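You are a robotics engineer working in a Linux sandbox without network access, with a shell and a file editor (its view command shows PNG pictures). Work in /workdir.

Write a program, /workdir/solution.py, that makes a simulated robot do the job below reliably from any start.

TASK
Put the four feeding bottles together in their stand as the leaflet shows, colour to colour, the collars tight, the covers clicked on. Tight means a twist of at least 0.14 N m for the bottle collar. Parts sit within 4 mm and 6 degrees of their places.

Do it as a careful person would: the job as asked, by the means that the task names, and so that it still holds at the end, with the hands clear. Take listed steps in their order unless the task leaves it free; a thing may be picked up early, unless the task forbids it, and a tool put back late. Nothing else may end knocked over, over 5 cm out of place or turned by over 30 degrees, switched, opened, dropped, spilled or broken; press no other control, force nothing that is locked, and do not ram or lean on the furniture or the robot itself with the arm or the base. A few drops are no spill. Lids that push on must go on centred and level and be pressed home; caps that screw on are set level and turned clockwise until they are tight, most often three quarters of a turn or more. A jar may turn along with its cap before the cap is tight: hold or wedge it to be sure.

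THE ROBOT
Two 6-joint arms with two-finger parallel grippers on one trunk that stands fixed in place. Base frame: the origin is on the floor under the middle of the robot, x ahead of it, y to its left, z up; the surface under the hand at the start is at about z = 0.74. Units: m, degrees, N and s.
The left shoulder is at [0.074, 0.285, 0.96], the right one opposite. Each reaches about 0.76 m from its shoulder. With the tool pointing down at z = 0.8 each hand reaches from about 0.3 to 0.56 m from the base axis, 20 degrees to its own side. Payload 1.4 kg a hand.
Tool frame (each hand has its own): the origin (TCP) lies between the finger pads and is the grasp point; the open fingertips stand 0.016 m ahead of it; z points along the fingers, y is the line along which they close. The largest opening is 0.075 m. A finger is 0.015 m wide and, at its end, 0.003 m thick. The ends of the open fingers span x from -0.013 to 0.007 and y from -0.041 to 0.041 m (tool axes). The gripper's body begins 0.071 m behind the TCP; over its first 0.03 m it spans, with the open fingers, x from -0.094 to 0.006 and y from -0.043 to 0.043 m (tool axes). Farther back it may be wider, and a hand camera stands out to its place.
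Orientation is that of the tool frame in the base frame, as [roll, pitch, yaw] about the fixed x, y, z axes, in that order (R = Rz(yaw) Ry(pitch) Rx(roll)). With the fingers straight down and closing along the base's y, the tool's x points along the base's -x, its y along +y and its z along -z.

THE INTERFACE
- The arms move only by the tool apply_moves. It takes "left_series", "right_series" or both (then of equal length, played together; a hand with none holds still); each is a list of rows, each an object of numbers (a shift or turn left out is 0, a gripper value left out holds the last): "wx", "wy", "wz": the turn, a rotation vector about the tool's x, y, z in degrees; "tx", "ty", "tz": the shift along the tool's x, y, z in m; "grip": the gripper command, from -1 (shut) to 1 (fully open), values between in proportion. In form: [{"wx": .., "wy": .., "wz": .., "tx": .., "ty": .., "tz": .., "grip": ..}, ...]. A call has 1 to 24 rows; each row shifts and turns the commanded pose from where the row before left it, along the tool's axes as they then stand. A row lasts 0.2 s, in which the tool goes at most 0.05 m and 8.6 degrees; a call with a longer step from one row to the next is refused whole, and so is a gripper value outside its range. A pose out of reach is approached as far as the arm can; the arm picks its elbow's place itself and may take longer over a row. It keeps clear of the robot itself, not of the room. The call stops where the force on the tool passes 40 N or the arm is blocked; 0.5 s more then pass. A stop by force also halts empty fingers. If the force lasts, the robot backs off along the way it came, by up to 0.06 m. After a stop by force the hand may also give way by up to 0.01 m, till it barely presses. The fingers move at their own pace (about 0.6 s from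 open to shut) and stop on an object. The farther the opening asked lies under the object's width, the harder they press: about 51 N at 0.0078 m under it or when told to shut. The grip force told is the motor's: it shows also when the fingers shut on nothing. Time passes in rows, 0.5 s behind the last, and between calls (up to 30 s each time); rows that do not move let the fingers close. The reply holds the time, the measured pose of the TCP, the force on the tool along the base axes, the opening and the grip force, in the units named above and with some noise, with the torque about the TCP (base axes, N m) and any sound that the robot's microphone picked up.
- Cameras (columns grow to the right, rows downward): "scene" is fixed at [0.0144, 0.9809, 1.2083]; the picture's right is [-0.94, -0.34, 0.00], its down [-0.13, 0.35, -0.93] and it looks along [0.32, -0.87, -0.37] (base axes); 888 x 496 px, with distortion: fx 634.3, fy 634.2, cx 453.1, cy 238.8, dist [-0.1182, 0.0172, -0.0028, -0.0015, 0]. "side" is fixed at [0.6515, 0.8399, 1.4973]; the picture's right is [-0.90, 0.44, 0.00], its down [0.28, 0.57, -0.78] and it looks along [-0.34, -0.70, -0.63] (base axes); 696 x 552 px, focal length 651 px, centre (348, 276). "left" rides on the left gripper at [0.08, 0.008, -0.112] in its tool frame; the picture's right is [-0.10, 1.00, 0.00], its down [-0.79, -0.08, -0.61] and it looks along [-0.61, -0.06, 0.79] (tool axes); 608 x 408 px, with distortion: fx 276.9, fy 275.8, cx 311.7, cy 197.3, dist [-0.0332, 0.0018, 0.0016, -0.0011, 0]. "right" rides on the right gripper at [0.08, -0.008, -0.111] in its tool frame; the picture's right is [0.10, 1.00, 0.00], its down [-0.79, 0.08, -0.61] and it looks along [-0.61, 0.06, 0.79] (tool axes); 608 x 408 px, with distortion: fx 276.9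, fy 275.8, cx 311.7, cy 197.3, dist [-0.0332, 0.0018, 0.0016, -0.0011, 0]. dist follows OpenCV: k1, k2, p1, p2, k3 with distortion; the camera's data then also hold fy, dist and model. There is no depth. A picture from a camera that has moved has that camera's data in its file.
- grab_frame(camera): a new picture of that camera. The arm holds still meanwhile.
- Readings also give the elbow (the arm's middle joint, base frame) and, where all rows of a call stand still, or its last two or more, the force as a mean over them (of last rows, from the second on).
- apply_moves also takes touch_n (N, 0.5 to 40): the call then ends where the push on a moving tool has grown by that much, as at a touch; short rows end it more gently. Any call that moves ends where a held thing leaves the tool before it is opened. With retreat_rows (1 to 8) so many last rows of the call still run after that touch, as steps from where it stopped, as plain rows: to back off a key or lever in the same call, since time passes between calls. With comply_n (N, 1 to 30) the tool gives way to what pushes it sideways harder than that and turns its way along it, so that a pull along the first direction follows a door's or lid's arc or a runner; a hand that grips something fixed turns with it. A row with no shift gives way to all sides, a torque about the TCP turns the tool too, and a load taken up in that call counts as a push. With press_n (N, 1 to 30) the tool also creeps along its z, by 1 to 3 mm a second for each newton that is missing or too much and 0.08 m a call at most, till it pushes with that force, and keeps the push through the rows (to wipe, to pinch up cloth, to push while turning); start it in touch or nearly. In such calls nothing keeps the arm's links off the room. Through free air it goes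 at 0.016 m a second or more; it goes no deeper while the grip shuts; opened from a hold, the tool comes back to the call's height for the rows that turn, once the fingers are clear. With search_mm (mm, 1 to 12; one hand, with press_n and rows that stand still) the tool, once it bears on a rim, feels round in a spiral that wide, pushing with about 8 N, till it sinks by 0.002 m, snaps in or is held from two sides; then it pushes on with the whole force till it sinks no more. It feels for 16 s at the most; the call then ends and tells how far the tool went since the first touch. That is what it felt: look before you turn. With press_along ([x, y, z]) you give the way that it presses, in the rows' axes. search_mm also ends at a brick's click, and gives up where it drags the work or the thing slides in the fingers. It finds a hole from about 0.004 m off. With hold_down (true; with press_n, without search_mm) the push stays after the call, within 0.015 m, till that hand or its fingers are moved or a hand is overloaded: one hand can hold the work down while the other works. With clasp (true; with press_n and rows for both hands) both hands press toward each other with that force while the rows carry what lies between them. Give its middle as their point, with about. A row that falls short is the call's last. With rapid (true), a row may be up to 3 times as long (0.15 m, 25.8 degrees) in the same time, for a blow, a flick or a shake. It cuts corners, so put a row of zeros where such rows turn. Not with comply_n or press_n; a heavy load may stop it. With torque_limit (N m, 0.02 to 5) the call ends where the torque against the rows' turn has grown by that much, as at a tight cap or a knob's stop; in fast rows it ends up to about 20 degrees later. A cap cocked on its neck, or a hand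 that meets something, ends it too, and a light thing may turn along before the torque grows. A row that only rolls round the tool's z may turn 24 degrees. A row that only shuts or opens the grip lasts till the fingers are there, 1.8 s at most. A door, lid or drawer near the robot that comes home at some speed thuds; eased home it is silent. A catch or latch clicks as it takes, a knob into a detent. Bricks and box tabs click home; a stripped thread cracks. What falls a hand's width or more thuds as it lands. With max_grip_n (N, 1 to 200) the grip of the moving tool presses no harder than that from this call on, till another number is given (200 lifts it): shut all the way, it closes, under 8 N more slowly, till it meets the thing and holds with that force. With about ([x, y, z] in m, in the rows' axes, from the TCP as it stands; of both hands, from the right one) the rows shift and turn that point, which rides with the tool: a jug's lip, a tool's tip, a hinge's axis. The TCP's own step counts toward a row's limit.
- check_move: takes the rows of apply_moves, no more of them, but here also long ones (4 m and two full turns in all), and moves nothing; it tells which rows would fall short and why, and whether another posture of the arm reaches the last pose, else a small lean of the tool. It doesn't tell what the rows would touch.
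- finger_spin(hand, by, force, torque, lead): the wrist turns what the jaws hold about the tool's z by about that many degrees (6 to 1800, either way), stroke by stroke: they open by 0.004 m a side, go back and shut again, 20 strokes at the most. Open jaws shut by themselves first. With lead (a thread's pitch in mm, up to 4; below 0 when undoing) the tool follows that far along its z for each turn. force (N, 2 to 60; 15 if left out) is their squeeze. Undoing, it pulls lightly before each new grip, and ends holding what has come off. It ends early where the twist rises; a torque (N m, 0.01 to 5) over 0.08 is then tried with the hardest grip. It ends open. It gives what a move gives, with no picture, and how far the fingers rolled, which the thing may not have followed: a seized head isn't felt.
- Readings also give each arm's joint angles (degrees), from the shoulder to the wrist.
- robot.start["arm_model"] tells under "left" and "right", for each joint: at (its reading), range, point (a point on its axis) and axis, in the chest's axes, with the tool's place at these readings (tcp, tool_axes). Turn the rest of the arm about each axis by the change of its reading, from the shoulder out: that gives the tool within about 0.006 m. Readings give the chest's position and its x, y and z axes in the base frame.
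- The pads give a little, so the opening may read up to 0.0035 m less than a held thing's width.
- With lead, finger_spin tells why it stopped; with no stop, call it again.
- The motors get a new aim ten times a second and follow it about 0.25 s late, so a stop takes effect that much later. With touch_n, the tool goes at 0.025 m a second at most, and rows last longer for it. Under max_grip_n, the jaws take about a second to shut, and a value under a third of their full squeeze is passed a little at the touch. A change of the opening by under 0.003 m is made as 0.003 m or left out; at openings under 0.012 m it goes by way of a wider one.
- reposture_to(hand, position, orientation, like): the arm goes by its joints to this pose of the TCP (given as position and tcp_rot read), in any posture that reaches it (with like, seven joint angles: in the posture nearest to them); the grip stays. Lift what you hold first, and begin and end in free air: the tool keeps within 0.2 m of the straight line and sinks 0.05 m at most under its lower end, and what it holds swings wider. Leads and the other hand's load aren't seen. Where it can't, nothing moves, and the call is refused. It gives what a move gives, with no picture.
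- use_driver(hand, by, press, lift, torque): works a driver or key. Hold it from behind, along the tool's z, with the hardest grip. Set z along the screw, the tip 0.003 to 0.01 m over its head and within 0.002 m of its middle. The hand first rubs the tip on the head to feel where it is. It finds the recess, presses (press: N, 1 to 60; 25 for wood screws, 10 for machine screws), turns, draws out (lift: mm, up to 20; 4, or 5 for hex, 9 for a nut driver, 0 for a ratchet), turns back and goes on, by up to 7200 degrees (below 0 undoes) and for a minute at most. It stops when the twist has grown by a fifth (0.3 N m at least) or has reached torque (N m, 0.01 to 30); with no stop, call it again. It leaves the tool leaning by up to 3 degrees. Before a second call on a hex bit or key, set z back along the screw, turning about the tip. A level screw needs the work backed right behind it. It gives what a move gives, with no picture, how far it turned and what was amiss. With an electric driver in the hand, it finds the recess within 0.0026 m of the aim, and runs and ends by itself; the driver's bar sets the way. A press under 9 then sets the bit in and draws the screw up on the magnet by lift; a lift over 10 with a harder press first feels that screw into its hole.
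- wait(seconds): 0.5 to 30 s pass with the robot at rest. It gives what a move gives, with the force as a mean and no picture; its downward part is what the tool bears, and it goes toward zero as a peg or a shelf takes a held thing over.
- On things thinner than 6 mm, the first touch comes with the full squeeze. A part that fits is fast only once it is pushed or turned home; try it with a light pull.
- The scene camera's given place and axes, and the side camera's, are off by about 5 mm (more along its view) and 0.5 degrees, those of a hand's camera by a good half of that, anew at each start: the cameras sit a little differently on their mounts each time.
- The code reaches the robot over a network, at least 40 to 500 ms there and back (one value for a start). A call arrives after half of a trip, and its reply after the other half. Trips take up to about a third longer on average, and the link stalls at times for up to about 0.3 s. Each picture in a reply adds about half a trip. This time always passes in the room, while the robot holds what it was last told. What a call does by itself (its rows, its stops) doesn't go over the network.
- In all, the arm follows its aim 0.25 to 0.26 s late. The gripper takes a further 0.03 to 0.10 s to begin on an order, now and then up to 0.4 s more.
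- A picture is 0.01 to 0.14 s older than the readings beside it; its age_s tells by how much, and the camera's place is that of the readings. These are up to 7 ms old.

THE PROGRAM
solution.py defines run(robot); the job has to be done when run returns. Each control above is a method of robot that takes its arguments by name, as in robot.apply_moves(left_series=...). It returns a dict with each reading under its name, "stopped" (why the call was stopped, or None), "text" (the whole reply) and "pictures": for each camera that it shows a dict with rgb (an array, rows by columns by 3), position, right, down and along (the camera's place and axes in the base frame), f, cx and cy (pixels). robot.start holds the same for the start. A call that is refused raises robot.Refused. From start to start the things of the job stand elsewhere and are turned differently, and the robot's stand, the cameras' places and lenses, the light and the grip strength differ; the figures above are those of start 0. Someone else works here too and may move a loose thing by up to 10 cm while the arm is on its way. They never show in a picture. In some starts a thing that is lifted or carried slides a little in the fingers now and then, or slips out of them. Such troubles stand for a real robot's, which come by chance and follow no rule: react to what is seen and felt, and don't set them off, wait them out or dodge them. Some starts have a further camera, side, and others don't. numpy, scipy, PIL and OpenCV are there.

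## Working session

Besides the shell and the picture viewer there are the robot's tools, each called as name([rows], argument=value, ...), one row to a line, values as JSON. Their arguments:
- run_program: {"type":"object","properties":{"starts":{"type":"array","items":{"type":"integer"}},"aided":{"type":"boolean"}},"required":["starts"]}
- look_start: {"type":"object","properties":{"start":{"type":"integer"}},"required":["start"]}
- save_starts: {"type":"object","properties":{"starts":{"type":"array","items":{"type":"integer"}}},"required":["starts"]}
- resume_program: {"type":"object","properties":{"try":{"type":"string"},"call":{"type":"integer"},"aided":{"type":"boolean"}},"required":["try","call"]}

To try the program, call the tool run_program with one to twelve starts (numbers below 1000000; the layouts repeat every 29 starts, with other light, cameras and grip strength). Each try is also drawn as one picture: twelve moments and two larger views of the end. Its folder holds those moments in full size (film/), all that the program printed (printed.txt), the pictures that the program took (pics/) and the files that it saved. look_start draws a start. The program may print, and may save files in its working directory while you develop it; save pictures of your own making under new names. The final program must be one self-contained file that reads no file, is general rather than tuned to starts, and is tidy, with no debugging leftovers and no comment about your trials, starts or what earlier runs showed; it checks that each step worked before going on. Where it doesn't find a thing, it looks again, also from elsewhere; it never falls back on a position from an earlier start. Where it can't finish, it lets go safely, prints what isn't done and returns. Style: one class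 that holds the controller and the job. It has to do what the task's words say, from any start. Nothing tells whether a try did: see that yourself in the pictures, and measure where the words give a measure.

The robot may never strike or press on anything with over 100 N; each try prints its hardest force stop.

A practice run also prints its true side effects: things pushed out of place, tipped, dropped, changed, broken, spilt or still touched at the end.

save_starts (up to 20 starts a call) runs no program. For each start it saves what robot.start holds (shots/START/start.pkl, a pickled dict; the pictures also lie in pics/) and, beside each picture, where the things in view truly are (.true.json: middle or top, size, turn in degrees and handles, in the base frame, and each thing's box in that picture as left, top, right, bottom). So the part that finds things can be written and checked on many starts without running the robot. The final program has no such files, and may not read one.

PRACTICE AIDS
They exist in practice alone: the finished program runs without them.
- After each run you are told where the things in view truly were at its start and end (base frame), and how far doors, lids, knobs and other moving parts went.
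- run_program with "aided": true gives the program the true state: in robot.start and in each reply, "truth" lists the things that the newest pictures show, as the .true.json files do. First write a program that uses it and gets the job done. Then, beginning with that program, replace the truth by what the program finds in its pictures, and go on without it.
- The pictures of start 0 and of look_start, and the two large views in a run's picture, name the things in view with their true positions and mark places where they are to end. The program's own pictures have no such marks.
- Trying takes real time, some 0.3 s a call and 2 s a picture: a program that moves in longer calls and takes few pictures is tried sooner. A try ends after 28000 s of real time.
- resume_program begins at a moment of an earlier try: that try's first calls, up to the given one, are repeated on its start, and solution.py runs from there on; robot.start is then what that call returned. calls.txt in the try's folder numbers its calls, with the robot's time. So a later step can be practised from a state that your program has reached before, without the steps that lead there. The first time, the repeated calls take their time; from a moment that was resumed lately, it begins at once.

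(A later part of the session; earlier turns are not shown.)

```bash
cd /workdir; ls; wc -l src/*.py lib/*.py; cat src/a_head.py src/b_geom.py
```

```text
cal1.pkl
cal2.pkl
cal_0.pkl
cal_3.pkl
cal_8.pkl
lib
pics
runs
shots
solution.py
src
start0
tools
v
    93 src/a_head.py
   155 src/b_geom.py
   161 src/c_vis.py
   300 src/d_see.py
   168 src/e_move.py
    20 src/f_survey.py
    67 src/g_plan.py
    62 lib/dev.py
    39 lib/devtools.py
    37 lib/exp.py
   964 lib/job.py
    29 lib/kin.py
    45 lib/mot.py
   105 lib/vis.py
  2245 total
"""Puts four feeding bottles together in their stand.

Every part is a turned shape. The hand cameras find the parts by colour and outline, and one Kalman
filter keeps their poses together with the errors of the arms' readings. Each part is then picked
up, measured in the fingers, fitted and checked, in the order of the leaflet.
"""
from types import SimpleNamespace as Record

import cv2
import numpy as np
from scipy.spatial.transform import Rotation

DEG = np.pi / 180
UP = np.array([0.0, 0.0, 1.0])
TABLE = 0.74

# The robot. Joint angles are counted so that both arms have the same equations.
SIDE = {"left": 1, "right": -1}
LINKS = np.array([0.264, 0.2522, 0.0741])
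SHOULDER_OFFSET = 0.02
ELBOW_STRAIGHT = 13.76 * DEG
WRIST_TO_TCP = np.array([0.0443, 0.0, 0.166])
JOINT_LOW = np.array([-125, -80, 34, -86, -80, -117]) * DEG
JOINT_HIGH = np.array([125, 110, 165, 87, 80, 117]) * DEG
JOINT_GIVE = np.array([0, 0.05, 0.1, 0.5, 1.5, 0]) * DEG  # per N m of the arm's own weight
FULL_GAP = 0.075
PINCH = np.array([0.002, 0.0, 0.009])  # the middle of the fingers' ends
# Cuts through a finger: z, least x, greatest x and thickness, in the tool frame.
FINGER = np.array([[15, -3, 7.5, 2], [8, -7, 7.5, 3], [0, -13, 7.5, 3.5], [-14, -25, 8, 6.5],
                   [-28, -35, 8, 13], [-47, -50, 8, 22], [-62, -92, 8, 23]]) / 1000
# Balls (x, y, z, radius) that fill the gripper's body, the wrist and the camera.
HAND = np.array([[x, y, -85, 17] for x in (-79, -56, -32, -9) for y in (-28, 0, 28)]
                + [[-44, 0, -120, 36], [-44, 0, -160, 36], [-90, 0, -165, 38], [5, 0, -140, 14],
                   [30, 0, -135, 12], [55, 0, -130, 12], [85, 0, -118, 23]]) / 1000

# An arm's share of the filter's state, with the spread expected of each entry.
BASE_SHIFT, BASE_TURN, OFFSET, DRIFT = slice(0, 3), slice(3, 6), slice(6, 12), slice(12, 18)
GIVE, MOUNT_SHIFT, MOUNT_TURN = slice(18, 20), slice(20, 23), slice(23, 26)
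ARM_SPREAD = np.r_[0.012, 0.005, 0.006, np.array([0.4, 0.8, 0.4, 0.4, 0.6, 0.7, 3.5, 3, 3]) * DEG,
                   np.array([0.05, 0.05, 0.07, 0.12, 0.12, 0.1]) * DEG, 0.3, 0.3,
                   0.003, 0.003, 0.004, np.full(3, 0.3 * DEG)]
ARM_SIZE = len(ARM_SPREAD)

# The parts: profiles (radius, height) in mm, and the circles that show on them.
COLOURS = ("pink", "blue", "yellow", "green")
PROFILES = {kind: np.array([(0, points[0][1])] + points + [(0, points[-1][1])]) / 1000 for kind, points in {
    "ring": [(30.6, 6.5), (31.1, 35.7)],
    "bottle": [(20.4, 0), (25.1, 4.5), (25.3, 39.4), (25.3, 93.5), (17.5, 109), (18.5, 113.2),
               (17.9, 122.8), (17.3, 123.6)],
    "vent": [(4.4, 0), (4.6, 63), (13.4, 75.3), (13.5, 88.8), (17.1, 89.2), (17.3, 91.4),
             (11.3, 91.8), (7.2, 97.5)],
    "teat": [(16.7, 0), (17.4, 2.1), (14.6, 2.6), (13.6, 14.4), (11.6, 18.9), (10, 21.5), (6.4, 27),
             (5.2, 37.5), (2.4, 40)],
    "collar": [(23.8, 0), (24.1, 10.3), (22.5, 13.9), (20, 21.1)],
    "cover": [(24.7, 0), (24.6, 23.6), (21.6, 37.5), (17, 49.1), (13.7, 50.9)],
}.items()}
RIM, HOLE, LABEL_FOOT, LABEL_TOP = range(4)
LABEL = (0.0394, 0.0935)
CIRCLES = {"collar": [(0.0138, 0.021, HOLE)],
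           "bottle": [(0.0253, LABEL[0], LABEL_FOOT), (0.0253, LABEL[1], LABEL_TOP)]}
# Hue from and to, saturation from and to, least chroma, least brightness.
PAINTS = {"pink": (305, 350, 0.22, 2, 22, 0), "blue": (198, 235, 0.52, 2, 22, 0),
          "yellow": (29, 68, 0.33, 2, 48, 0), "green": (100, 156, 0.33, 2, 20, 0),
          "pale blue": (186, 224, 0.11, 0.56, 14, 65), "mint": (135, 186, 0.07, 0.38, 10, 70)}
PAINTED_MIDDLE = {"ring": 0.022, "bottle": 0.066, "vent": 0.064, "teat": 0.014, "collar": 0.01, "cover": 0.025}
# How far a part's axis leans from upright when it rests on the table; the usual way comes first.
RESTING_TILTS = {"ring": [0], "bottle": [0, 90], "vent": [82], "teat": [0, 109], "collar": [0, 180, 100],
                 "cover": [0, 180, 97]}
# Cylinders (radius, from height, to height) that enclose each part.
HULLS = {kind: np.array(cylinders) / 1000 for kind, cylinders in {
    "ring": [(31, 0, 36)], "bottle": [(25.3, 0, 102), (20, 102, 124)],
    "vent": [(4.6, 0, 66), (13.5, 68, 97), (17.3, 89, 92)], "teat": [(17.4, 0, 3), (14.5, 3, 20), (8, 20, 40)],
    "collar": [(24, 0, 21)], "cover": [(24.7, 0, 30), (22.5, 30, 51)], "post": [(10, 0, 45)]}.items()}
# How each part is handled: where along its axis it is gripped, its width there, the opening to come with,
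# the grip force, the best angle between its axis and the tool, and the height to come down from.
HANDLING = {
    "bottle": Record(height=0.083, width=0.050, opening=0.068, force=30, lean=15, drop=0.05),
    "vent": Record(height=0.090, width=0.034, opening=0.047, force=20, lean=65, drop=0.105),
    "teat": Record(height=0.012, width=0.028, opening=0.046, force=6, lean=15, drop=0.03),
    "collar": Record(height=0.011, width=0.048, opening=0.064, force=25, lean=10, drop=0.058),
    "cover": Record(height=0.020, width=0.049, opening=0.066, force=20, lean=10, drop=0.05),
}
LEANS = np.arange(-180, 180, 5) * DEG
SPINS = np.arange(0, 360, 10) * DEG
STANDOFF = 0.065

# The left hand's views of the table, mirrored for the right: x and y looked at, azimuth, tilt, distance.
SURVEY = [(0.42, 0.05, -70, 5, 0.39), (0.40, -0.10, -75, 20, 0.42), (0.26, 0.12, -90, 0, 0.38),
          (0.40, 0.30, -90, 0, 0.39), (0.56, 0.15, -25, 25, 0.42), (0.62, 0.10, -30, 42, 0.48),
          (0.58, 0.42, 10, 22, 0.42), (0.34, 0.42, 25, 0, 0.39), (0.40, 0.58, 85, 15, 0.42),
          (0.40, 0.36, 90, 5, 0.39), (0.36, 0.22, 55, 2, 0.37), (0.33, -0.02, -95, 32, 0.42)]
DETOUR = 1.5
RESTING_COST = 0.8


# ---------------------------------------------------------------- geometry

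def norm(v):
    return np.linalg.norm(v, axis=-1)


def unit(v):
    return v / (norm(v)[..., None] + 1e-12)


def ramp(x, low, high):
    return np.clip((x - low) / (high - low), 0, 1)


def heading(angle):
    return np.stack([np.cos(angle), np.sin(angle), 0 * angle], -1)


def turn(axis, angle):
    """Rotation matrices about the coordinate axis of that number."""
    i, j = (axis + 1) % 3, (axis + 2) % 3
    rot = np.zeros(np.shape(angle) + (3, 3))
    rot[..., axis, axis] = 1
    rot[..., i, i] = rot[..., j, j] = np.cos(angle)
    rot[..., j, i] = np.sin(angle)
    rot[..., i, j] = -rot[..., j, i]
    return rot


def rotation(vector):
    return Rotation.from_rotvec(np.array(vector)).as_matrix()


def rotation_vector(rot):
    return Rotation.from_matrix(rot).as_rotvec()


def axes_round(axis):
    """A rotation matrix whose z is the given axis and whose y is level, or nearly."""
    y = unit(np.cross(axis, UP if abs(axis[2]) < 0.9 else [1, 0, 0]))
    return np.stack([np.cross(y, axis), y, axis], 1)


def swing_onto(axis, goal):
    """The least rotation that takes one direction to another."""
    return rotation(unit(np.cross(axis, goal)) * angle_between(axis, goal))


def angle_between(one, other):
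    return np.arctan2(norm(np.cross(one, other)), one @ other)


def make_pose(position, rot):
    pose = np.zeros(np.broadcast_shapes(np.shape(position)[:-1], np.shape(rot)[:-2]) + (4, 4))
    pose[..., :3, :3], pose[..., :3, 3], pose[..., 3, 3] = rot, position, 1
    return pose


def shifted(pose, shift):
    return make_pose(pose[..., :3, 3] + shift, pose[..., :3, :3])


def between(start, end, share):
    """Poses on the straight way from one pose to another."""
    swing = rotation_vector(end[:3, :3] @ start[:3, :3].T)
    return make_pose(start[:3, 3] + share * (end - start)[:3, 3], rotation(share * swing) @ start[:3, :3])


def carry(pose, points):
    """Points given in a frame, expressed outside it."""
    return points @ np.swapaxes(pose[..., :3, :3], -1, -2) + pose[..., None, :3, 3]


def outside_by(beyond):
    """The distance from a box-like shape, given how far a point lies beyond each pair of its faces."""
    return norm(np.maximum(beyond, 0)) + np.minimum(beyond.max(-1), 0)


def tool_pose(position, azimuth, tilt, roll=0):
    """The tool pointing down, tilted towards an azimuth and rolled about its z (degrees)."""
    return make_pose(position, turn(2, azimuth * DEG) @ turn(1, np.pi - tilt * DEG) @ turn(2, roll * DEG))


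# ---------------------------------------------------------------- kinematics

def arm_base(hand):
    return np.array([0.06, 0.3 * SIDE[hand], 0.96])


def forward(q):
    """Shoulder, elbow, forearm's end and wrist, and the tool's pose, all from the arm's base."""
    swing = turn(2, q[..., 0])
    lean = np.cumsum(q[..., 1:4], -1) - [0, ELBOW_STRAIGHT, 0]
    links = LINKS[:, None] * np.stack([np.sin(lean), 0 * lean, np.cos(lean)], -1)
    points = np.cumsum(np.concatenate([0 * links[..., :1, :], links], -2), -2) + [SHOULDER_OFFSET, 0, 0]
    points = points @ np.swapaxes(swing, -1, -2)
    rot = swing @ turn(1, lean[..., 2]) @ turn(0, q[..., 4]) @ turn(2, q[..., 5])
    return points, make_pose(points[..., 3, :] + rot @ WRIST_TO_TCP, rot)


def inverse(pose):
    """Joint angles for a tool pose given from the arm's base; out of reach, the elbow is straight."""
    wrist = pose[..., :3, 3] - pose[..., :3, :3] @ WRIST_TO_TCP
    swing = np.arctan2(wrist[..., 1], wrist[..., 0])
    rot = turn(2, -swing) @ pose[..., :3, :3]
    pitch = np.arctan2(rot[..., 0, 2], rot[..., 2, 2]) % (2 * np.pi)
    out = norm(wrist[..., :2]) - SHOULDER_OFFSET - LINKS[2] * np.sin(pitch)
    up = wrist[..., 2] - LINKS[2] * np.cos(pitch)
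    upper, fore = LINKS[:2]
    bend = np.arccos(np.clip((out ** 2 + up ** 2 - upper ** 2 - fore ** 2) / (2 * upper * fore), -1, 1))
    lift = np.arctan2(out, up) - np.arctan2(fore * np.sin(bend), upper + fore * np.cos(bend))
    elbow = bend + ELBOW_STRAIGHT
    return np.stack([swing, lift, elbow, pitch - lift - elbow, -np.arcsin(np.clip(rot[..., 1, 2], -1, 1)),
                     np.arctan2(rot[..., 1, 0], rot[..., 1, 1])], -1)


def joint_errors(state, q):
    """True minus read joint angles: fixed offsets, a drift, and the give under the arm's weight."""
    points, tool = forward(q)
    wrist, along = points[..., 3:, :], tool[..., None, :3, 2]
    centres = np.concatenate([(points[..., :3, :] + points[..., 1:, :]) / 2, wrist + 0.065 * along], -2)
    weights = 9.8 * np.array([1.5, 1.0, 0.45, 1.1])
    across = heading(q[..., 0] + np.pi / 2)
    axes = [across] * 3 + [(tool[..., :3, :3] @ turn(2, -q[..., 5]))[..., 0]]
    sag = np.zeros(np.shape(q))
    for k, axis in enumerate(axes):
        moment = np.cross(UP, weights[k:] @ (centres[..., k:, :] - points[..., k:k + 1, :]))
        sag[..., k + 1] = JOINT_GIVE[k + 1] * (axis * moment).sum(-1)
    errors = state[..., OFFSET] + state[..., DRIFT] + sag
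    errors[..., 3:5] += state[..., GIVE] * sag[..., 3:5]
    return errors


def true_base(hand, state):
    return make_pose(arm_base(hand) + state[..., BASE_SHIFT], rotation(state[..., BASE_TURN]))


def true_arm(hand, state, q):
    """Where the arm's joints and its tool truly are when the joints read q."""
    points, tool = forward(q + joint_errors(state, q + state[..., OFFSET]))
    base = true_base(hand, state)
    return carry(base, points), base @ tool


def joints_for(hand, state, pose):
    """The joint readings at which the tool truly has that pose."""
    q = inverse(np.linalg.inv(true_base(hand, state)) @ pose)
    return q - joint_errors(state, q - joint_errors(state, q) + state[OFFSET])


def read_pose(reply, hand):
    rot = Rotation.from_euler("xyz", reply[hand + "_tcp_rot"], degrees=True).as_matrix()
    return make_pose(np.array(reply[hand + "_position"]) - arm_base(hand), rot)
```

```bash
cd /workdir; cat src/c_vis.py src/d_see.py
```

```text
# ---------------------------------------------------------------- pictures

def camera_pose(picture):
    axes = np.stack([picture["right"], picture["down"], picture["along"]], 1)
    return make_pose(np.array(picture["position"]), Rotation.from_matrix(axes).as_matrix())


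def make_view(picture):
    """A picture with its lens, and for each paint a map of how well the pixels agree with it."""
    rgb = np.asarray(picture["rgb"], np.float32)
    hue, saturation, value = cv2.split(cv2.cvtColor(cv2.GaussianBlur(rgb, (0, 0), 0.7), cv2.COLOR_RGB2HSV))
    paint = {"white": ramp(saturation, 0.3, 0.17) * ramp(value, 75, 115)}
    for name, (hue0, hue1, sat0, sat1, chroma, bright) in PAINTS.items():
        soft = 3
        paint[name] = (ramp(hue, hue0 - soft, hue0 + soft) * ramp(hue, hue1 + soft, hue1 - soft)
                       * ramp(saturation, sat0 * 0.8, sat0 * 1.2) * ramp(saturation, sat1 * 1.15, sat1 * 0.85)
                       * ramp(saturation * value, chroma * 0.7, chroma * 1.3)
                       * ramp(value, bright * 0.8 - 1, bright * 1.2))
    return Record(rgb=rgb, paint=paint, size=np.array(rgb.shape[1::-1]), pose=camera_pose(picture),
                  focal=np.array([picture["f"], picture.get("fy", picture["f"])]),
                  centre=np.array([picture["cx"], picture["cy"]]) - 0.5,
                  lens=np.array(picture.get("dist", [0] * 5), float))


def project(view, points):
    local = (points - view.pose[:3, 3]) @ view.pose[:3, :3]
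    x, y = np.moveaxis(np.clip(local[..., :2] / np.maximum(local[..., 2:], 1e-3), -2, 2), -1, 0)
    k1, k2, p1, p2, k3 = view.lens
    r2 = np.minimum(x * x + y * y, 2.5)
    gain = 1 + r2 * (k1 + r2 * (k2 + r2 * k3))
    return view.centre + view.focal * np.stack([x * gain + 2 * p1 * x * y + p2 * (r2 + 2 * x * x),
                                                y * gain + p1 * (r2 + 2 * y * y) + 2 * p2 * x * y], -1)


def pixel_slopes(view, points):
    """How the points' pixels change as the points move."""
    steps = project(view, points[..., None, :] + 1e-5 * np.eye(3)) - project(view, points)[..., None, :]
    return np.swapaxes(steps, -1, -2) / 1e-5


def rays(view, pixels):
    flat = ((np.reshape(pixels, (-1, 1, 2)) - view.centre) / view.focal).astype(float)
    flat = cv2.undistortPoints(flat, np.eye(3), view.lens)[:, 0]
    return unit(np.c_[flat, np.ones(len(flat))]) @ view.pose[:3, :3].T


def at_height(view, pixel, height):
    """The point of that height which a pixel shows."""
    eye, ray = view.pose[:3, 3], rays(view, pixel)[0]
    return eye + ray * (height - eye[2]) / min(ray[2], -0.05)


def sample(image, pixels):
    pixels = np.asarray(pixels, np.float32)
    return cv2.remap(image, pixels[..., 0], pixels[..., 1], cv2.INTER_LINEAR, borderMode=cv2.BORDER_REPLICATE)


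def ray_hits(kind, foot, axis, eye, directions):
    """How far along each ray a part's surface lies; infinite where the ray misses it."""
    profile = PROFILES[kind]
    (r0, h0), (r1, h1) = profile[:-1].T, profile[1:].T + [[0], [1e-6]]
    height, climb = (eye - foot) @ axis, (directions @ axis)[:, None] + 1e-9
    origin, sideways = eye - foot - height * axis, directions - climb * axis
    a, b = (sideways ** 2).sum(1)[:, None], (sideways @ origin)[:, None]
    start, span = (h0 - height) / climb, (h1 - h0) / climb
    square = a * span ** 2 - (r1 - r0) ** 2 + 1e-18
    linear = (a * start + b) * span - r0 * (r1 - r0)
    root = linear ** 2 - square * (a * start ** 2 + 2 * b * start + origin @ origin - r0 ** 2)
    share = (np.multiply.outer([-1, 1], np.sqrt(np.maximum(root, 0))) - linear) / square
    distance = start + share * span
    return np.where((root >= 0) & (share >= 0) & (share <= 1) & (distance > 0), distance, np.inf).min((0, 2))


def subset(record, keep):
    return Record(**{name: values[keep] for name, values in vars(record).items()})


def outline(view, kind, foot, axis, spacing=3.0):
    """Points along a part's outline and circles as the view would show them, with outward normals."""
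    profile, axes, eye = PROFILES[kind], axes_round(axis), view.pose[:3, 3]
    local = (eye - foot) @ axes
    step = spacing * max(0.08, norm(local - profile[-1, 1] * UP / 2)) / view.focal[0]
    rows = []
    for radius, height, mark in [(*corner, RIM) for corner in profile[1:-1]] + CIRCLES.get(kind, []):
        angles = np.arange(0, 2 * np.pi, min(step / radius, 0.8))
        rows.append(np.c_[angles, np.tile([radius, height, 0, 0, mark], (len(angles), 1))])
    for low, high in zip(profile[1:-2], profile[2:-1]):
        slope = high - low
        grazing = (low[0] * slope[1] - (low[1] - local[2]) * slope[0]) / (slope[1] * norm(local[:2]) + 1e-12)
        if abs(grazing) < 1:
            count = max(1, int(norm(slope) / step))
            along = low + np.outer((np.arange(count) + 0.5) / count, slope)
            for angle in np.arctan2(local[1], local[0]) + np.arccos(grazing) * np.array([-1, 1]):
                rows.append(np.c_[np.full(count, angle), along, np.tile([*slope, RIM], (count, 1))])
    angle, radius, height, widen, rise, mark = np.concatenate(rows).T[..., None]
    radial = heading(angle[:, 0]) @ axes.T
    points = foot + radius * radial + height * axis
    tangent = np.where(rise > 0, widen * radial + rise * axis, np.cross(axis, radial))
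    ray, distance = unit(points - eye), norm(points - eye)
    normal = unit(np.cross(tangent, ray))
    one, other = (ray_hits(kind, foot, axis, eye, unit(ray + sign * 0.15 / view.focal[0] * normal))
                  for sign in (1, -1))
    outward = np.select([mark == HOLE, mark == LABEL_FOOT], [-radial, -axis], axis)
    mark, height = mark[:, 0], height[:, 0]
    normal *= np.where(mark == RIM, np.where(np.isinf(one), 1, -1), np.sign((normal * outward).sum(1)))[:, None]
    facing = np.abs(np.maximum(one, other) - distance) < 0.002
    shown = np.where(mark == RIM, np.isinf(one) != np.isinf(other), facing)
    slopes = pixel_slopes(view, points)
    across = unit(np.einsum("nij,nj->ni", slopes, tangent)[:, ::-1] * [1, -1])
    across *= np.sign(np.einsum("ni,nij,nj->n", across, slopes, normal))[:, None]
    pixels = project(view, points)
    line = Record(points=points, pixels=pixels, across=across, slopes=np.einsum("ni,nij->nj", across, slopes),
                  mark=mark, distance=distance,
                  painted=(kind != "bottle") | ((height >= LABEL[0]) & (height <= LABEL[1])))
    return subset(line, shown & (ray @ view.pose[:3, 2] > 0.3))


def in_sight(view, pixels):
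    """Which pixels lie in the picture and are not covered by the hand."""
    inside = ((pixels > 3) & (pixels < view.size - 4)).all(-1)
    column, row = np.moveaxis(np.clip(pixels, 0, view.size - 1).astype(int), -1, 0)
    return inside & ~view.covered[row, column]


def find_edges(view, line, colour, reach):
    """Searches across an outline for the edge of that paint: offsets in pixels and their weights."""
    steps = np.arange(-reach - 3, reach + 3.01, 0.5)
    pixels = line.pixels[:, None] + steps[:, None] * line.across[:, None]
    paint, rgb = sample(view.paint[colour], pixels), sample(view.rgb, pixels)
    if not line.painted.all():
        paint[~line.painted] = sample(view.paint["white"], pixels[~line.painted])
    lit = paint * rgb.max(2)
    lit = np.minimum(1, 1.5 * (lit / (lit.max(1, keepdims=True) + 10)) ** 2)
    paint = np.where((line.mark == HOLE)[:, None], lit, paint)
    count, rows = len(steps) - 12, np.arange(len(pixels))
    fall = sum(paint[:, 6 - k:6 - k + count] - paint[:, 6 + k:6 + k + count] for k in range(2, 6)) / 4
    rough = (fall * (1 - 0.3 * (steps[6:-6] / reach) ** 2)).argmax(1) + 6
    change = (rgb[rows, rough - 4] + rgb[rows, rough - 5] - rgb[rows, rough + 4] - rgb[rows, rough + 5]) / 2
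    level = np.einsum("nsc,nc->ns", rgb, unit(change))
    drop = np.pad(level[:, :-4] + level[:, 1:-3] - level[:, 3:-1] - level[:, 4:], ((0, 0), (2, 2)))
    peak = rough - 3 + drop[rows[:, None], rough[:, None] + np.arange(-3, 4)].argmax(1)
    before, top, after = (drop[rows, peak + k] for k in (-1, 0, 1))
    offset = steps[peak] + 0.25 * np.clip((before - after) / np.minimum(before - 2 * top + after, -1e-6), -1, 1)
    offset += 0.4 * (change.sum(1) < 0)  # a bright background bleeds into the part
    found = (fall[rows, rough - 6] > 0.35) & (norm(change) > 18) & (top >= np.maximum(before, after))
    return offset, found * np.clip(norm(change) / 60, 0, 1)


def best_shift(paint, line, window):
    """The shift, up to a window of pixels, at which an outline best encloses paint, and how well it does."""
    line = subset(line, line.painted & (line.mark != HOLE))
    line = subset(line, slice(None, None, len(line.mark) // 60 + 1))
    size = 2 * window + 1
    total = np.zeros((size, size), np.float32)
    for sign in (1, -1):
        for pixel in line.pixels - sign * 2 * line.across:
            total += sign * cv2.getRectSubPix(paint, (size, size), tuple(pixel))
    row, column = np.unravel_index(total.argmax(), total.shape)
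    return np.array([column, row]) - window, total.max() / max(len(line.mark), 8)


def finger_corners(gap, side):
    """Corners of the cuts through one finger, in the tool frame."""
    return np.array([[x, side * (gap / 2 + y), z] for z, *span, thick in FINGER for x in span for y in (0, thick)])


def resting_height(kind, axis):
    """How high a part's foot lies over the surface that it rests on."""
    return (PROFILES[kind] @ [norm(axis[:2]), -axis[2]]).max()


class Unfinished(Exception):
    """A step could not be done."""


class BottleJob:
    """The controller and the job."""

    def __init__(self, robot):
        self.robot, self.reply = robot, robot.start
        self.parts, self.posts = [], []
        self.boxes = {"robot": (make_pose([0, 0, 0.8], np.eye(3)), np.array([0.17, 0.44, 0.062]))}
        self.random = np.random.default_rng(0)
        self.state = np.zeros(2 * ARM_SIZE + 6 * 4 * len(PROFILES))
        self.cov = np.diag(np.r_[ARM_SPREAD, ARM_SPREAD, 0 * self.state[2 * ARM_SIZE:]] ** 2)
        self.arms = {}
        for k, hand in enumerate(SIDE):
            index = np.arange(k * ARM_SIZE, (k + 1) * ARM_SIZE)
            tool = shifted(read_pose(self.reply, hand), arm_base(hand))
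            self.arms[hand] = Record(index=index, state=self.state[index[0]:index[-1] + 1], held=None,
                                     mount=np.linalg.inv(tool) @ camera_pose(self.reply["pictures"][hand]),
                                     aim=read_pose(self.reply, hand), looked_from=self.joints(hand))
        for kind in PROFILES:
            for colour in COLOURS:
                at = 2 * ARM_SIZE + 6 * len(self.parts)
                self.parts.append(Record(
                    kind=kind, paint={"vent": "pale blue", "teat": "yellow"}.get(kind, colour),
                    index=np.arange(at, at + 6), foot=self.state[at:at + 3], axis=self.state[at + 3:at + 6],
                    known=False, lost=False, hand=None, stack=None, sightings=0, match=0.0))

    # ------------------------------------------------------------ where things are

    def joints(self, hand):
        return inverse(read_pose(self.reply, hand))

    def tool(self, hand):
        return true_arm(hand, self.arms[hand].state, self.joints(hand))[1]

    def solve(self, hand, pose):
        return joints_for(hand, self.arms[hand].state, pose)

    def gap(self, hand):
        return self.reply[hand + "_finger_gap"]

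    def where(self, part, tool=None):
        """A part's foot and axis in the base frame; those of a held part are kept in the tool frame."""
        if part.hand is None:
            return part.foot.copy(), part.axis.copy()
        tool = self.tool(part.hand) if tool is None else tool
        return tool[:3, :3] @ part.foot + tool[:3, 3], tool[:3, :3] @ part.axis

    def set_part(self, part, foot, axis, spread, lean):
        """Starts a part's estimate afresh, with these spreads of its position and of its axis."""
        part.foot[:], part.axis[:] = foot, unit(axis)
        self.cov[part.index], self.cov[:, part.index] = 0, 0
        self.doubt([part], spread, lean)

    def doubt(self, parts, spread, lean):
        """Allows for a common shift of these parts, and a tilt about the first one's foot."""
        moves = np.zeros((6, len(self.state)))
        for part in parts:
            moves[:3, part.index[:3]] = np.eye(3) * spread
            moves[3:, part.index[:3]] = np.cross(np.eye(3), part.foot - parts[0].foot) * lean
            moves[3:, part.index[3:]] = np.cross(np.eye(3), part.axis) * lean
        self.cov += moves.T @ moves

    # ------------------------------------------------------------ seeing

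    def look(self, hand):
        """Takes a picture with a hand's camera and brings the estimates up to date with it."""
        view = self.open_view(hand, self.robot.grab_frame(camera=hand)["pictures"][hand])
        self.track(view)
        return view

    def open_view(self, hand, picture):
        view, arm = make_view(picture), self.arms[hand]
        view.hand, view.q = hand, inverse(shifted(view.pose @ np.linalg.inv(arm.mount), -arm_base(hand)))
        keep = np.exp(-norm(view.q - arm.looked_from) / (30 * DEG))
        drift, arm.looked_from = arm.index[DRIFT], view.q
        self.state[drift] *= keep
        self.cov[drift] *= keep
        self.cov[:, drift] *= keep
        self.cov[drift, drift] += (1.03 - keep ** 2) * ARM_SPREAD[DRIFT] ** 2
        self.aim(view)
        nudged = self.camera(hand, arm.state + 1e-5 * np.eye(ARM_SIZE), view.q)[1] @ np.linalg.inv(view.pose)
        view.twists = np.c_[nudged[:, :3, 3], rotation_vector(nudged[:, :3, :3])].T / 1e-5
        covered = np.zeros(view.rgb.shape[:2], np.uint8)
        body = np.array([[x, y, z] for x in (-0.094, 0.008) for y in (-0.07, 0.07) for z in (-0.09, -0.064)])
        for corners in [finger_corners(self.gap(hand), side) for side in (1, -1)] + [body]:
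            pixels = project(view, carry(view.tool, corners)).astype(np.int32)
            cv2.fillConvexPoly(covered, cv2.convexHull(pixels), 1)
        margin = int(7 + 3000 * np.sqrt(np.diag(self.cov)[arm.index[MOUNT_SHIFT]].max()))
        view.covered = cv2.dilate(covered, np.ones((margin, margin))) > 0
        return view

    def camera(self, hand, state, q):
        tool = true_arm(hand, state, q)[1]
        return tool, tool @ self.arms[hand].mount @ make_pose(state[..., MOUNT_SHIFT],
                                                              rotation(state[..., MOUNT_TURN]))

    def aim(self, view):
        view.tool, view.pose = self.camera(view.hand, self.arms[view.hand].state, view.q)

    def seen_at(self, view, part):
        return self.where(part, view.tool if part.hand == view.hand else None)

    def middle(self, view, part):
        foot, axis = self.seen_at(view, part)
        return foot + axis * PROFILES[part.kind][-1, 1] / 2

    def visible_outline(self, view, part):
        """The share of a part's outline that nothing hides, and that shows against another paint."""
        line = outline(view, part.kind, *self.seen_at(view, part))
        whole, eye = len(line.mark), view.pose[:3, 3]
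        line = subset(line, in_sight(view, line.pixels))
        for other in self.parts:
            if other is part or not other.known or other.lost or not len(line.mark):
                continue
            towards = self.middle(view, other) - eye
            size = norm(PROFILES[other.kind] - [0, PROFILES[other.kind][-1, 1] / 2]).max()
            if norm(np.cross(unit(line.points - eye), towards)).min() > size + 0.004:
                continue
            within, beyond = (ray_hits(other.kind, *self.seen_at(view, other), eye,
                                       rays(view, line.pixels + shift * line.across)) for shift in (-2, 2.5))
            alike = other.paint == part.paint and other.kind != "bottle"
            hidden = (within < line.distance - 0.002) | (beyond < line.distance - 0.012)
            line = subset(line, ~hidden & ~(alike & np.isfinite(beyond)))
        return line, len(line.mark) / max(whole, 1)

    def sensitivity(self, view, part, points, slopes):
        """How picture measures with these slopes at points of a part change with the state."""
        rows = np.zeros((len(points), len(self.state)))
        arm, (foot, axis) = self.arms[view.hand], self.seen_at(view, part)
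        rows[:, arm.index] = -np.c_[slopes, np.cross(points, slopes)] @ view.twists
        frame = np.eye(3)
        if part.hand:
            rows[:, arm.index[:MOUNT_SHIFT.start]] = 0
            frame = view.tool[:3, :3]
        rows[:, part.index] = np.c_[slopes @ frame, np.cross(np.cross(points - foot, slopes), axis) @ frame]
        return rows

    def centre_on(self, view, parts):
        """Shifts the estimates till the parts' outlines lie on their paint, as a start for the edge fit."""
        cov = self.cov.copy()

        def forecast(part):
            point = self.middle(view, part)
            rows = self.sensitivity(view, part, np.array([point, point]), pixel_slopes(view, point))
            return project(view, point), rows, rows @ cov @ rows.T + 1.2 ** 2 * np.eye(2)

        for _ in range(3):
            matches = []
            for part in parts:
                pixel, _, spread = forecast(part)
                window = int(min(50, 3.5 * np.sqrt(np.linalg.eigvalsh(spread)[1])))
                if window > 5 and (window < 20 or part.kind not in ("vent", "teat")):
                    line = self.visible_outline(view, part)[0]
                    shift, score = best_shift(view.paint[part.paint], line, window)
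                    if score > 0.45 and line.painted.sum() > 14:
                        matches.append((score, part, pixel + shift))
            for _, part, found in sorted(matches, key=lambda match: -match[0]):
                pixel, rows, spread = forecast(part)
                if (found - pixel) @ np.linalg.solve(spread, found - pixel) < 20:
                    gain = cov @ rows.T @ np.linalg.inv(spread)
                    self.state += gain @ (found - pixel)
                    cov -= gain @ rows @ cov
                    self.aim(view)
            if not matches:
                break

    def fit_edges(self, view, parts, prior, cov, reaches):
        """An iterated Kalman update from the parts' edges. Returns the new covariance."""
        posterior = cov
        for reach in reaches:
            size = len(prior)
            normal = np.zeros((size + 1, size + 1))
            for part in parts:
                line, part.share = self.visible_outline(view, part)
                part.shown, part.match, part.support = line.painted.sum(), 0.0, 0
                if part.shown < 8:
                    continue
                offset, weight = find_edges(view, line, part.paint, reach)
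                close = (weight > 0) & (np.abs(offset) < max(reach - 1, 1.2))
                part.match = close[line.painted].mean()
                part.support = close.sum() - 2 * (~close & line.painted).sum()
                if part.match < 0.45:
                    continue
                weight *= np.where(line.painted, 1, 0.4) / (1 + (offset / (0.4 * reach)) ** 2)
                weight *= min(1, 25 / weight.sum()) / 0.45 ** 2
                rows = self.sensitivity(view, part, line.points, line.slopes)
                rows = np.c_[rows, offset + rows @ (self.state - prior)]
                swell = 0.25 ** 2 + (0.00015 * view.focal[0] / line.distance.mean()) ** 2
                common = weight @ rows  # a swelling of the whole outline tells nothing
                normal += (rows.T * weight) @ rows - np.outer(common, common) / (weight.sum() + 1 / swell)
            posterior = np.linalg.solve(np.eye(size) + cov @ normal[:size, :size], cov)
            self.state[:] = prior + posterior @ normal[:size, size]
            for part in self.parts:
                part.axis[:] = unit(part.axis)
            self.aim(view)
        return (posterior + posterior.T) / 2

    def track(self, view):
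        parts = []
        for part in self.parts:
            part.match, part.shown, part.share = 0.0, 0, 0.0
            if part.known and not part.lost and part.hand in (None, view.hand):
                local = (self.middle(view, part) - view.pose[:3, 3]) @ view.pose[:3, :3]
                if norm(local) < 0.62 and local[2] > 0.5 * norm(local):
                    parts.append(part)
        prior = self.state.copy()
        self.centre_on(view, parts)
        self.cov = self.fit_edges(view, parts, prior, self.cov, (4, 3, 2, 2))
        for part in parts:
            part.sightings += part.match > 0.6 and part.share > 0.4

    def unexplained_blobs(self, view, paint):
        """Patches of a paint over the table that belong to no known part."""
        mask = ((view.paint[paint] > 0.5) & ~view.covered).astype(np.uint8)
        for part in self.parts:
            if part.known and not part.lost and (part.paint == paint or part.kind == "bottle"):
                pixels = outline(view, part.kind, *self.seen_at(view, part)).pixels
                if len(pixels) > 2 and part.kind == "vent":
                    for pixel in pixels:
                        cv2.circle(mask, tuple(pixel.astype(int)), 3, 0, -1)
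                    foot, axis = self.seen_at(view, part)
                    for radius, height in PROFILES["vent"][1:5]:
                        point = foot + height * axis
                        size = int(radius * view.focal[0] / norm(point - view.pose[:3, 3]))
                        cv2.circle(mask, tuple(project(view, point).astype(int)), size, 0, -1)
                elif len(pixels) > 2 and part.paint == paint:
                    hull = cv2.convexHull(pixels.astype(np.int32))
                    cv2.fillConvexPoly(mask, hull, 0)
                    cv2.polylines(mask, [hull], True, 0, 5)
        _, labels, stats, centres = cv2.connectedComponentsWithStats(mask)
        for (*_, width, height, area), centre in zip(stats[1:], centres[1:]):
            point = at_height(view, centre, TABLE + 0.02)
            distance = norm(point - view.pose[:3, 3])
            if (area * (distance / view.focal[0]) ** 2 > 0.018 ** 2 and area > 40 and distance < 0.58
                    and 0.1 < point[0] < 0.95 and abs(point[1]) < 0.9):
                yield centre, max(width, height), mask

    def discover(self, view, fallen=False):
        """Searches a view for the parts whose place is not known; with fallen, in every resting pose."""
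        for paint in dict.fromkeys(part.paint for part in self.parts):
            for _ in range(3):
                if not any(part.paint == paint and (part.lost or not part.known) for part in self.parts):
                    break
                if not any(self.identify(view, paint, *blob, fallen) for blob in self.unexplained_blobs(view, paint)):
                    break

    def identify(self, view, paint, centre, size, mask, fallen):
        """Tries the shapes of that paint on a blob, and takes the best one if it is a missing part."""
        missing = [part for part in self.parts if part.paint == paint and (part.lost or not part.known)]
        spare, saved = missing[0], self.state.copy()
        probe = Record(**vars(spare))
        probe.hand = None
        image = view.paint[paint] * cv2.dilate(mask, np.ones((3, 3)))
        guesses = []
        for kind in dict.fromkeys(part.kind for part in self.parts if part.paint == paint):
            wanted = fallen and any(part.kind == kind for part in missing)
            for tilt in RESTING_TILTS[kind][:None if wanted else 1]:
                for azimuth in range(0, 360, 15) if 0 < tilt < 180 else [0]:
                    axis = np.sin(tilt * DEG) * heading(azimuth * DEG) + np.cos(tilt * DEG) * UP
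                    middle = axis * PAINTED_MIDDLE[kind]
                    height = TABLE + (kind != "ring") * resting_height(kind, axis) + middle[2]
                    line = outline(view, kind, at_height(view, centre, height) - middle, axis)
                    shift, score = best_shift(image, line, min(40, size // 2 + 2))
                    guesses.append((score, kind, at_height(view, centre + shift, height) - middle, axis))
        best = None
        for score, probe.kind, foot, axis in sorted(guesses, key=lambda guess: -guess[0])[:4]:
            if score > 0.3:
                probe.foot[:], probe.axis[:] = foot, axis
                cov, lying = np.zeros_like(self.cov), abs(axis[2]) < 0.9
                cov[probe.index, probe.index] = np.array([0.01, 0.01] + [0.003 * lying] + [0.15 * lying] * 2
                                                         + [0.05 * lying]) ** 2
                self.fit_edges(view, [probe], self.state.copy(), cov, (4, 3, 2, 2))
                if probe.match > 0.72 and probe.share > 0.6 and probe.support > (best[0] if best else 12):
                    best = probe.support, probe.kind, probe.foot.copy(), probe.axis.copy(), lying
        self.state[:] = saved
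        choices = [part for part in missing if best and part.kind == best[1]]
        if not choices:
            return False
        _, _, foot, axis, lying = best
        part = min(choices, key=lambda choice: norm(choice.foot - foot))
        part.known, part.lost, part.hand, part.sightings = True, False, None, 0
        self.set_part(part, foot, axis, [0.05, 0.05, 0.003 if lying else 0.0001],
                      np.array([[0.06], [0.06], [0.2]]) * lying)
        self.cov = self.fit_edges(view, [part], self.state.copy(), self.cov, (2, 2))
        return True
```

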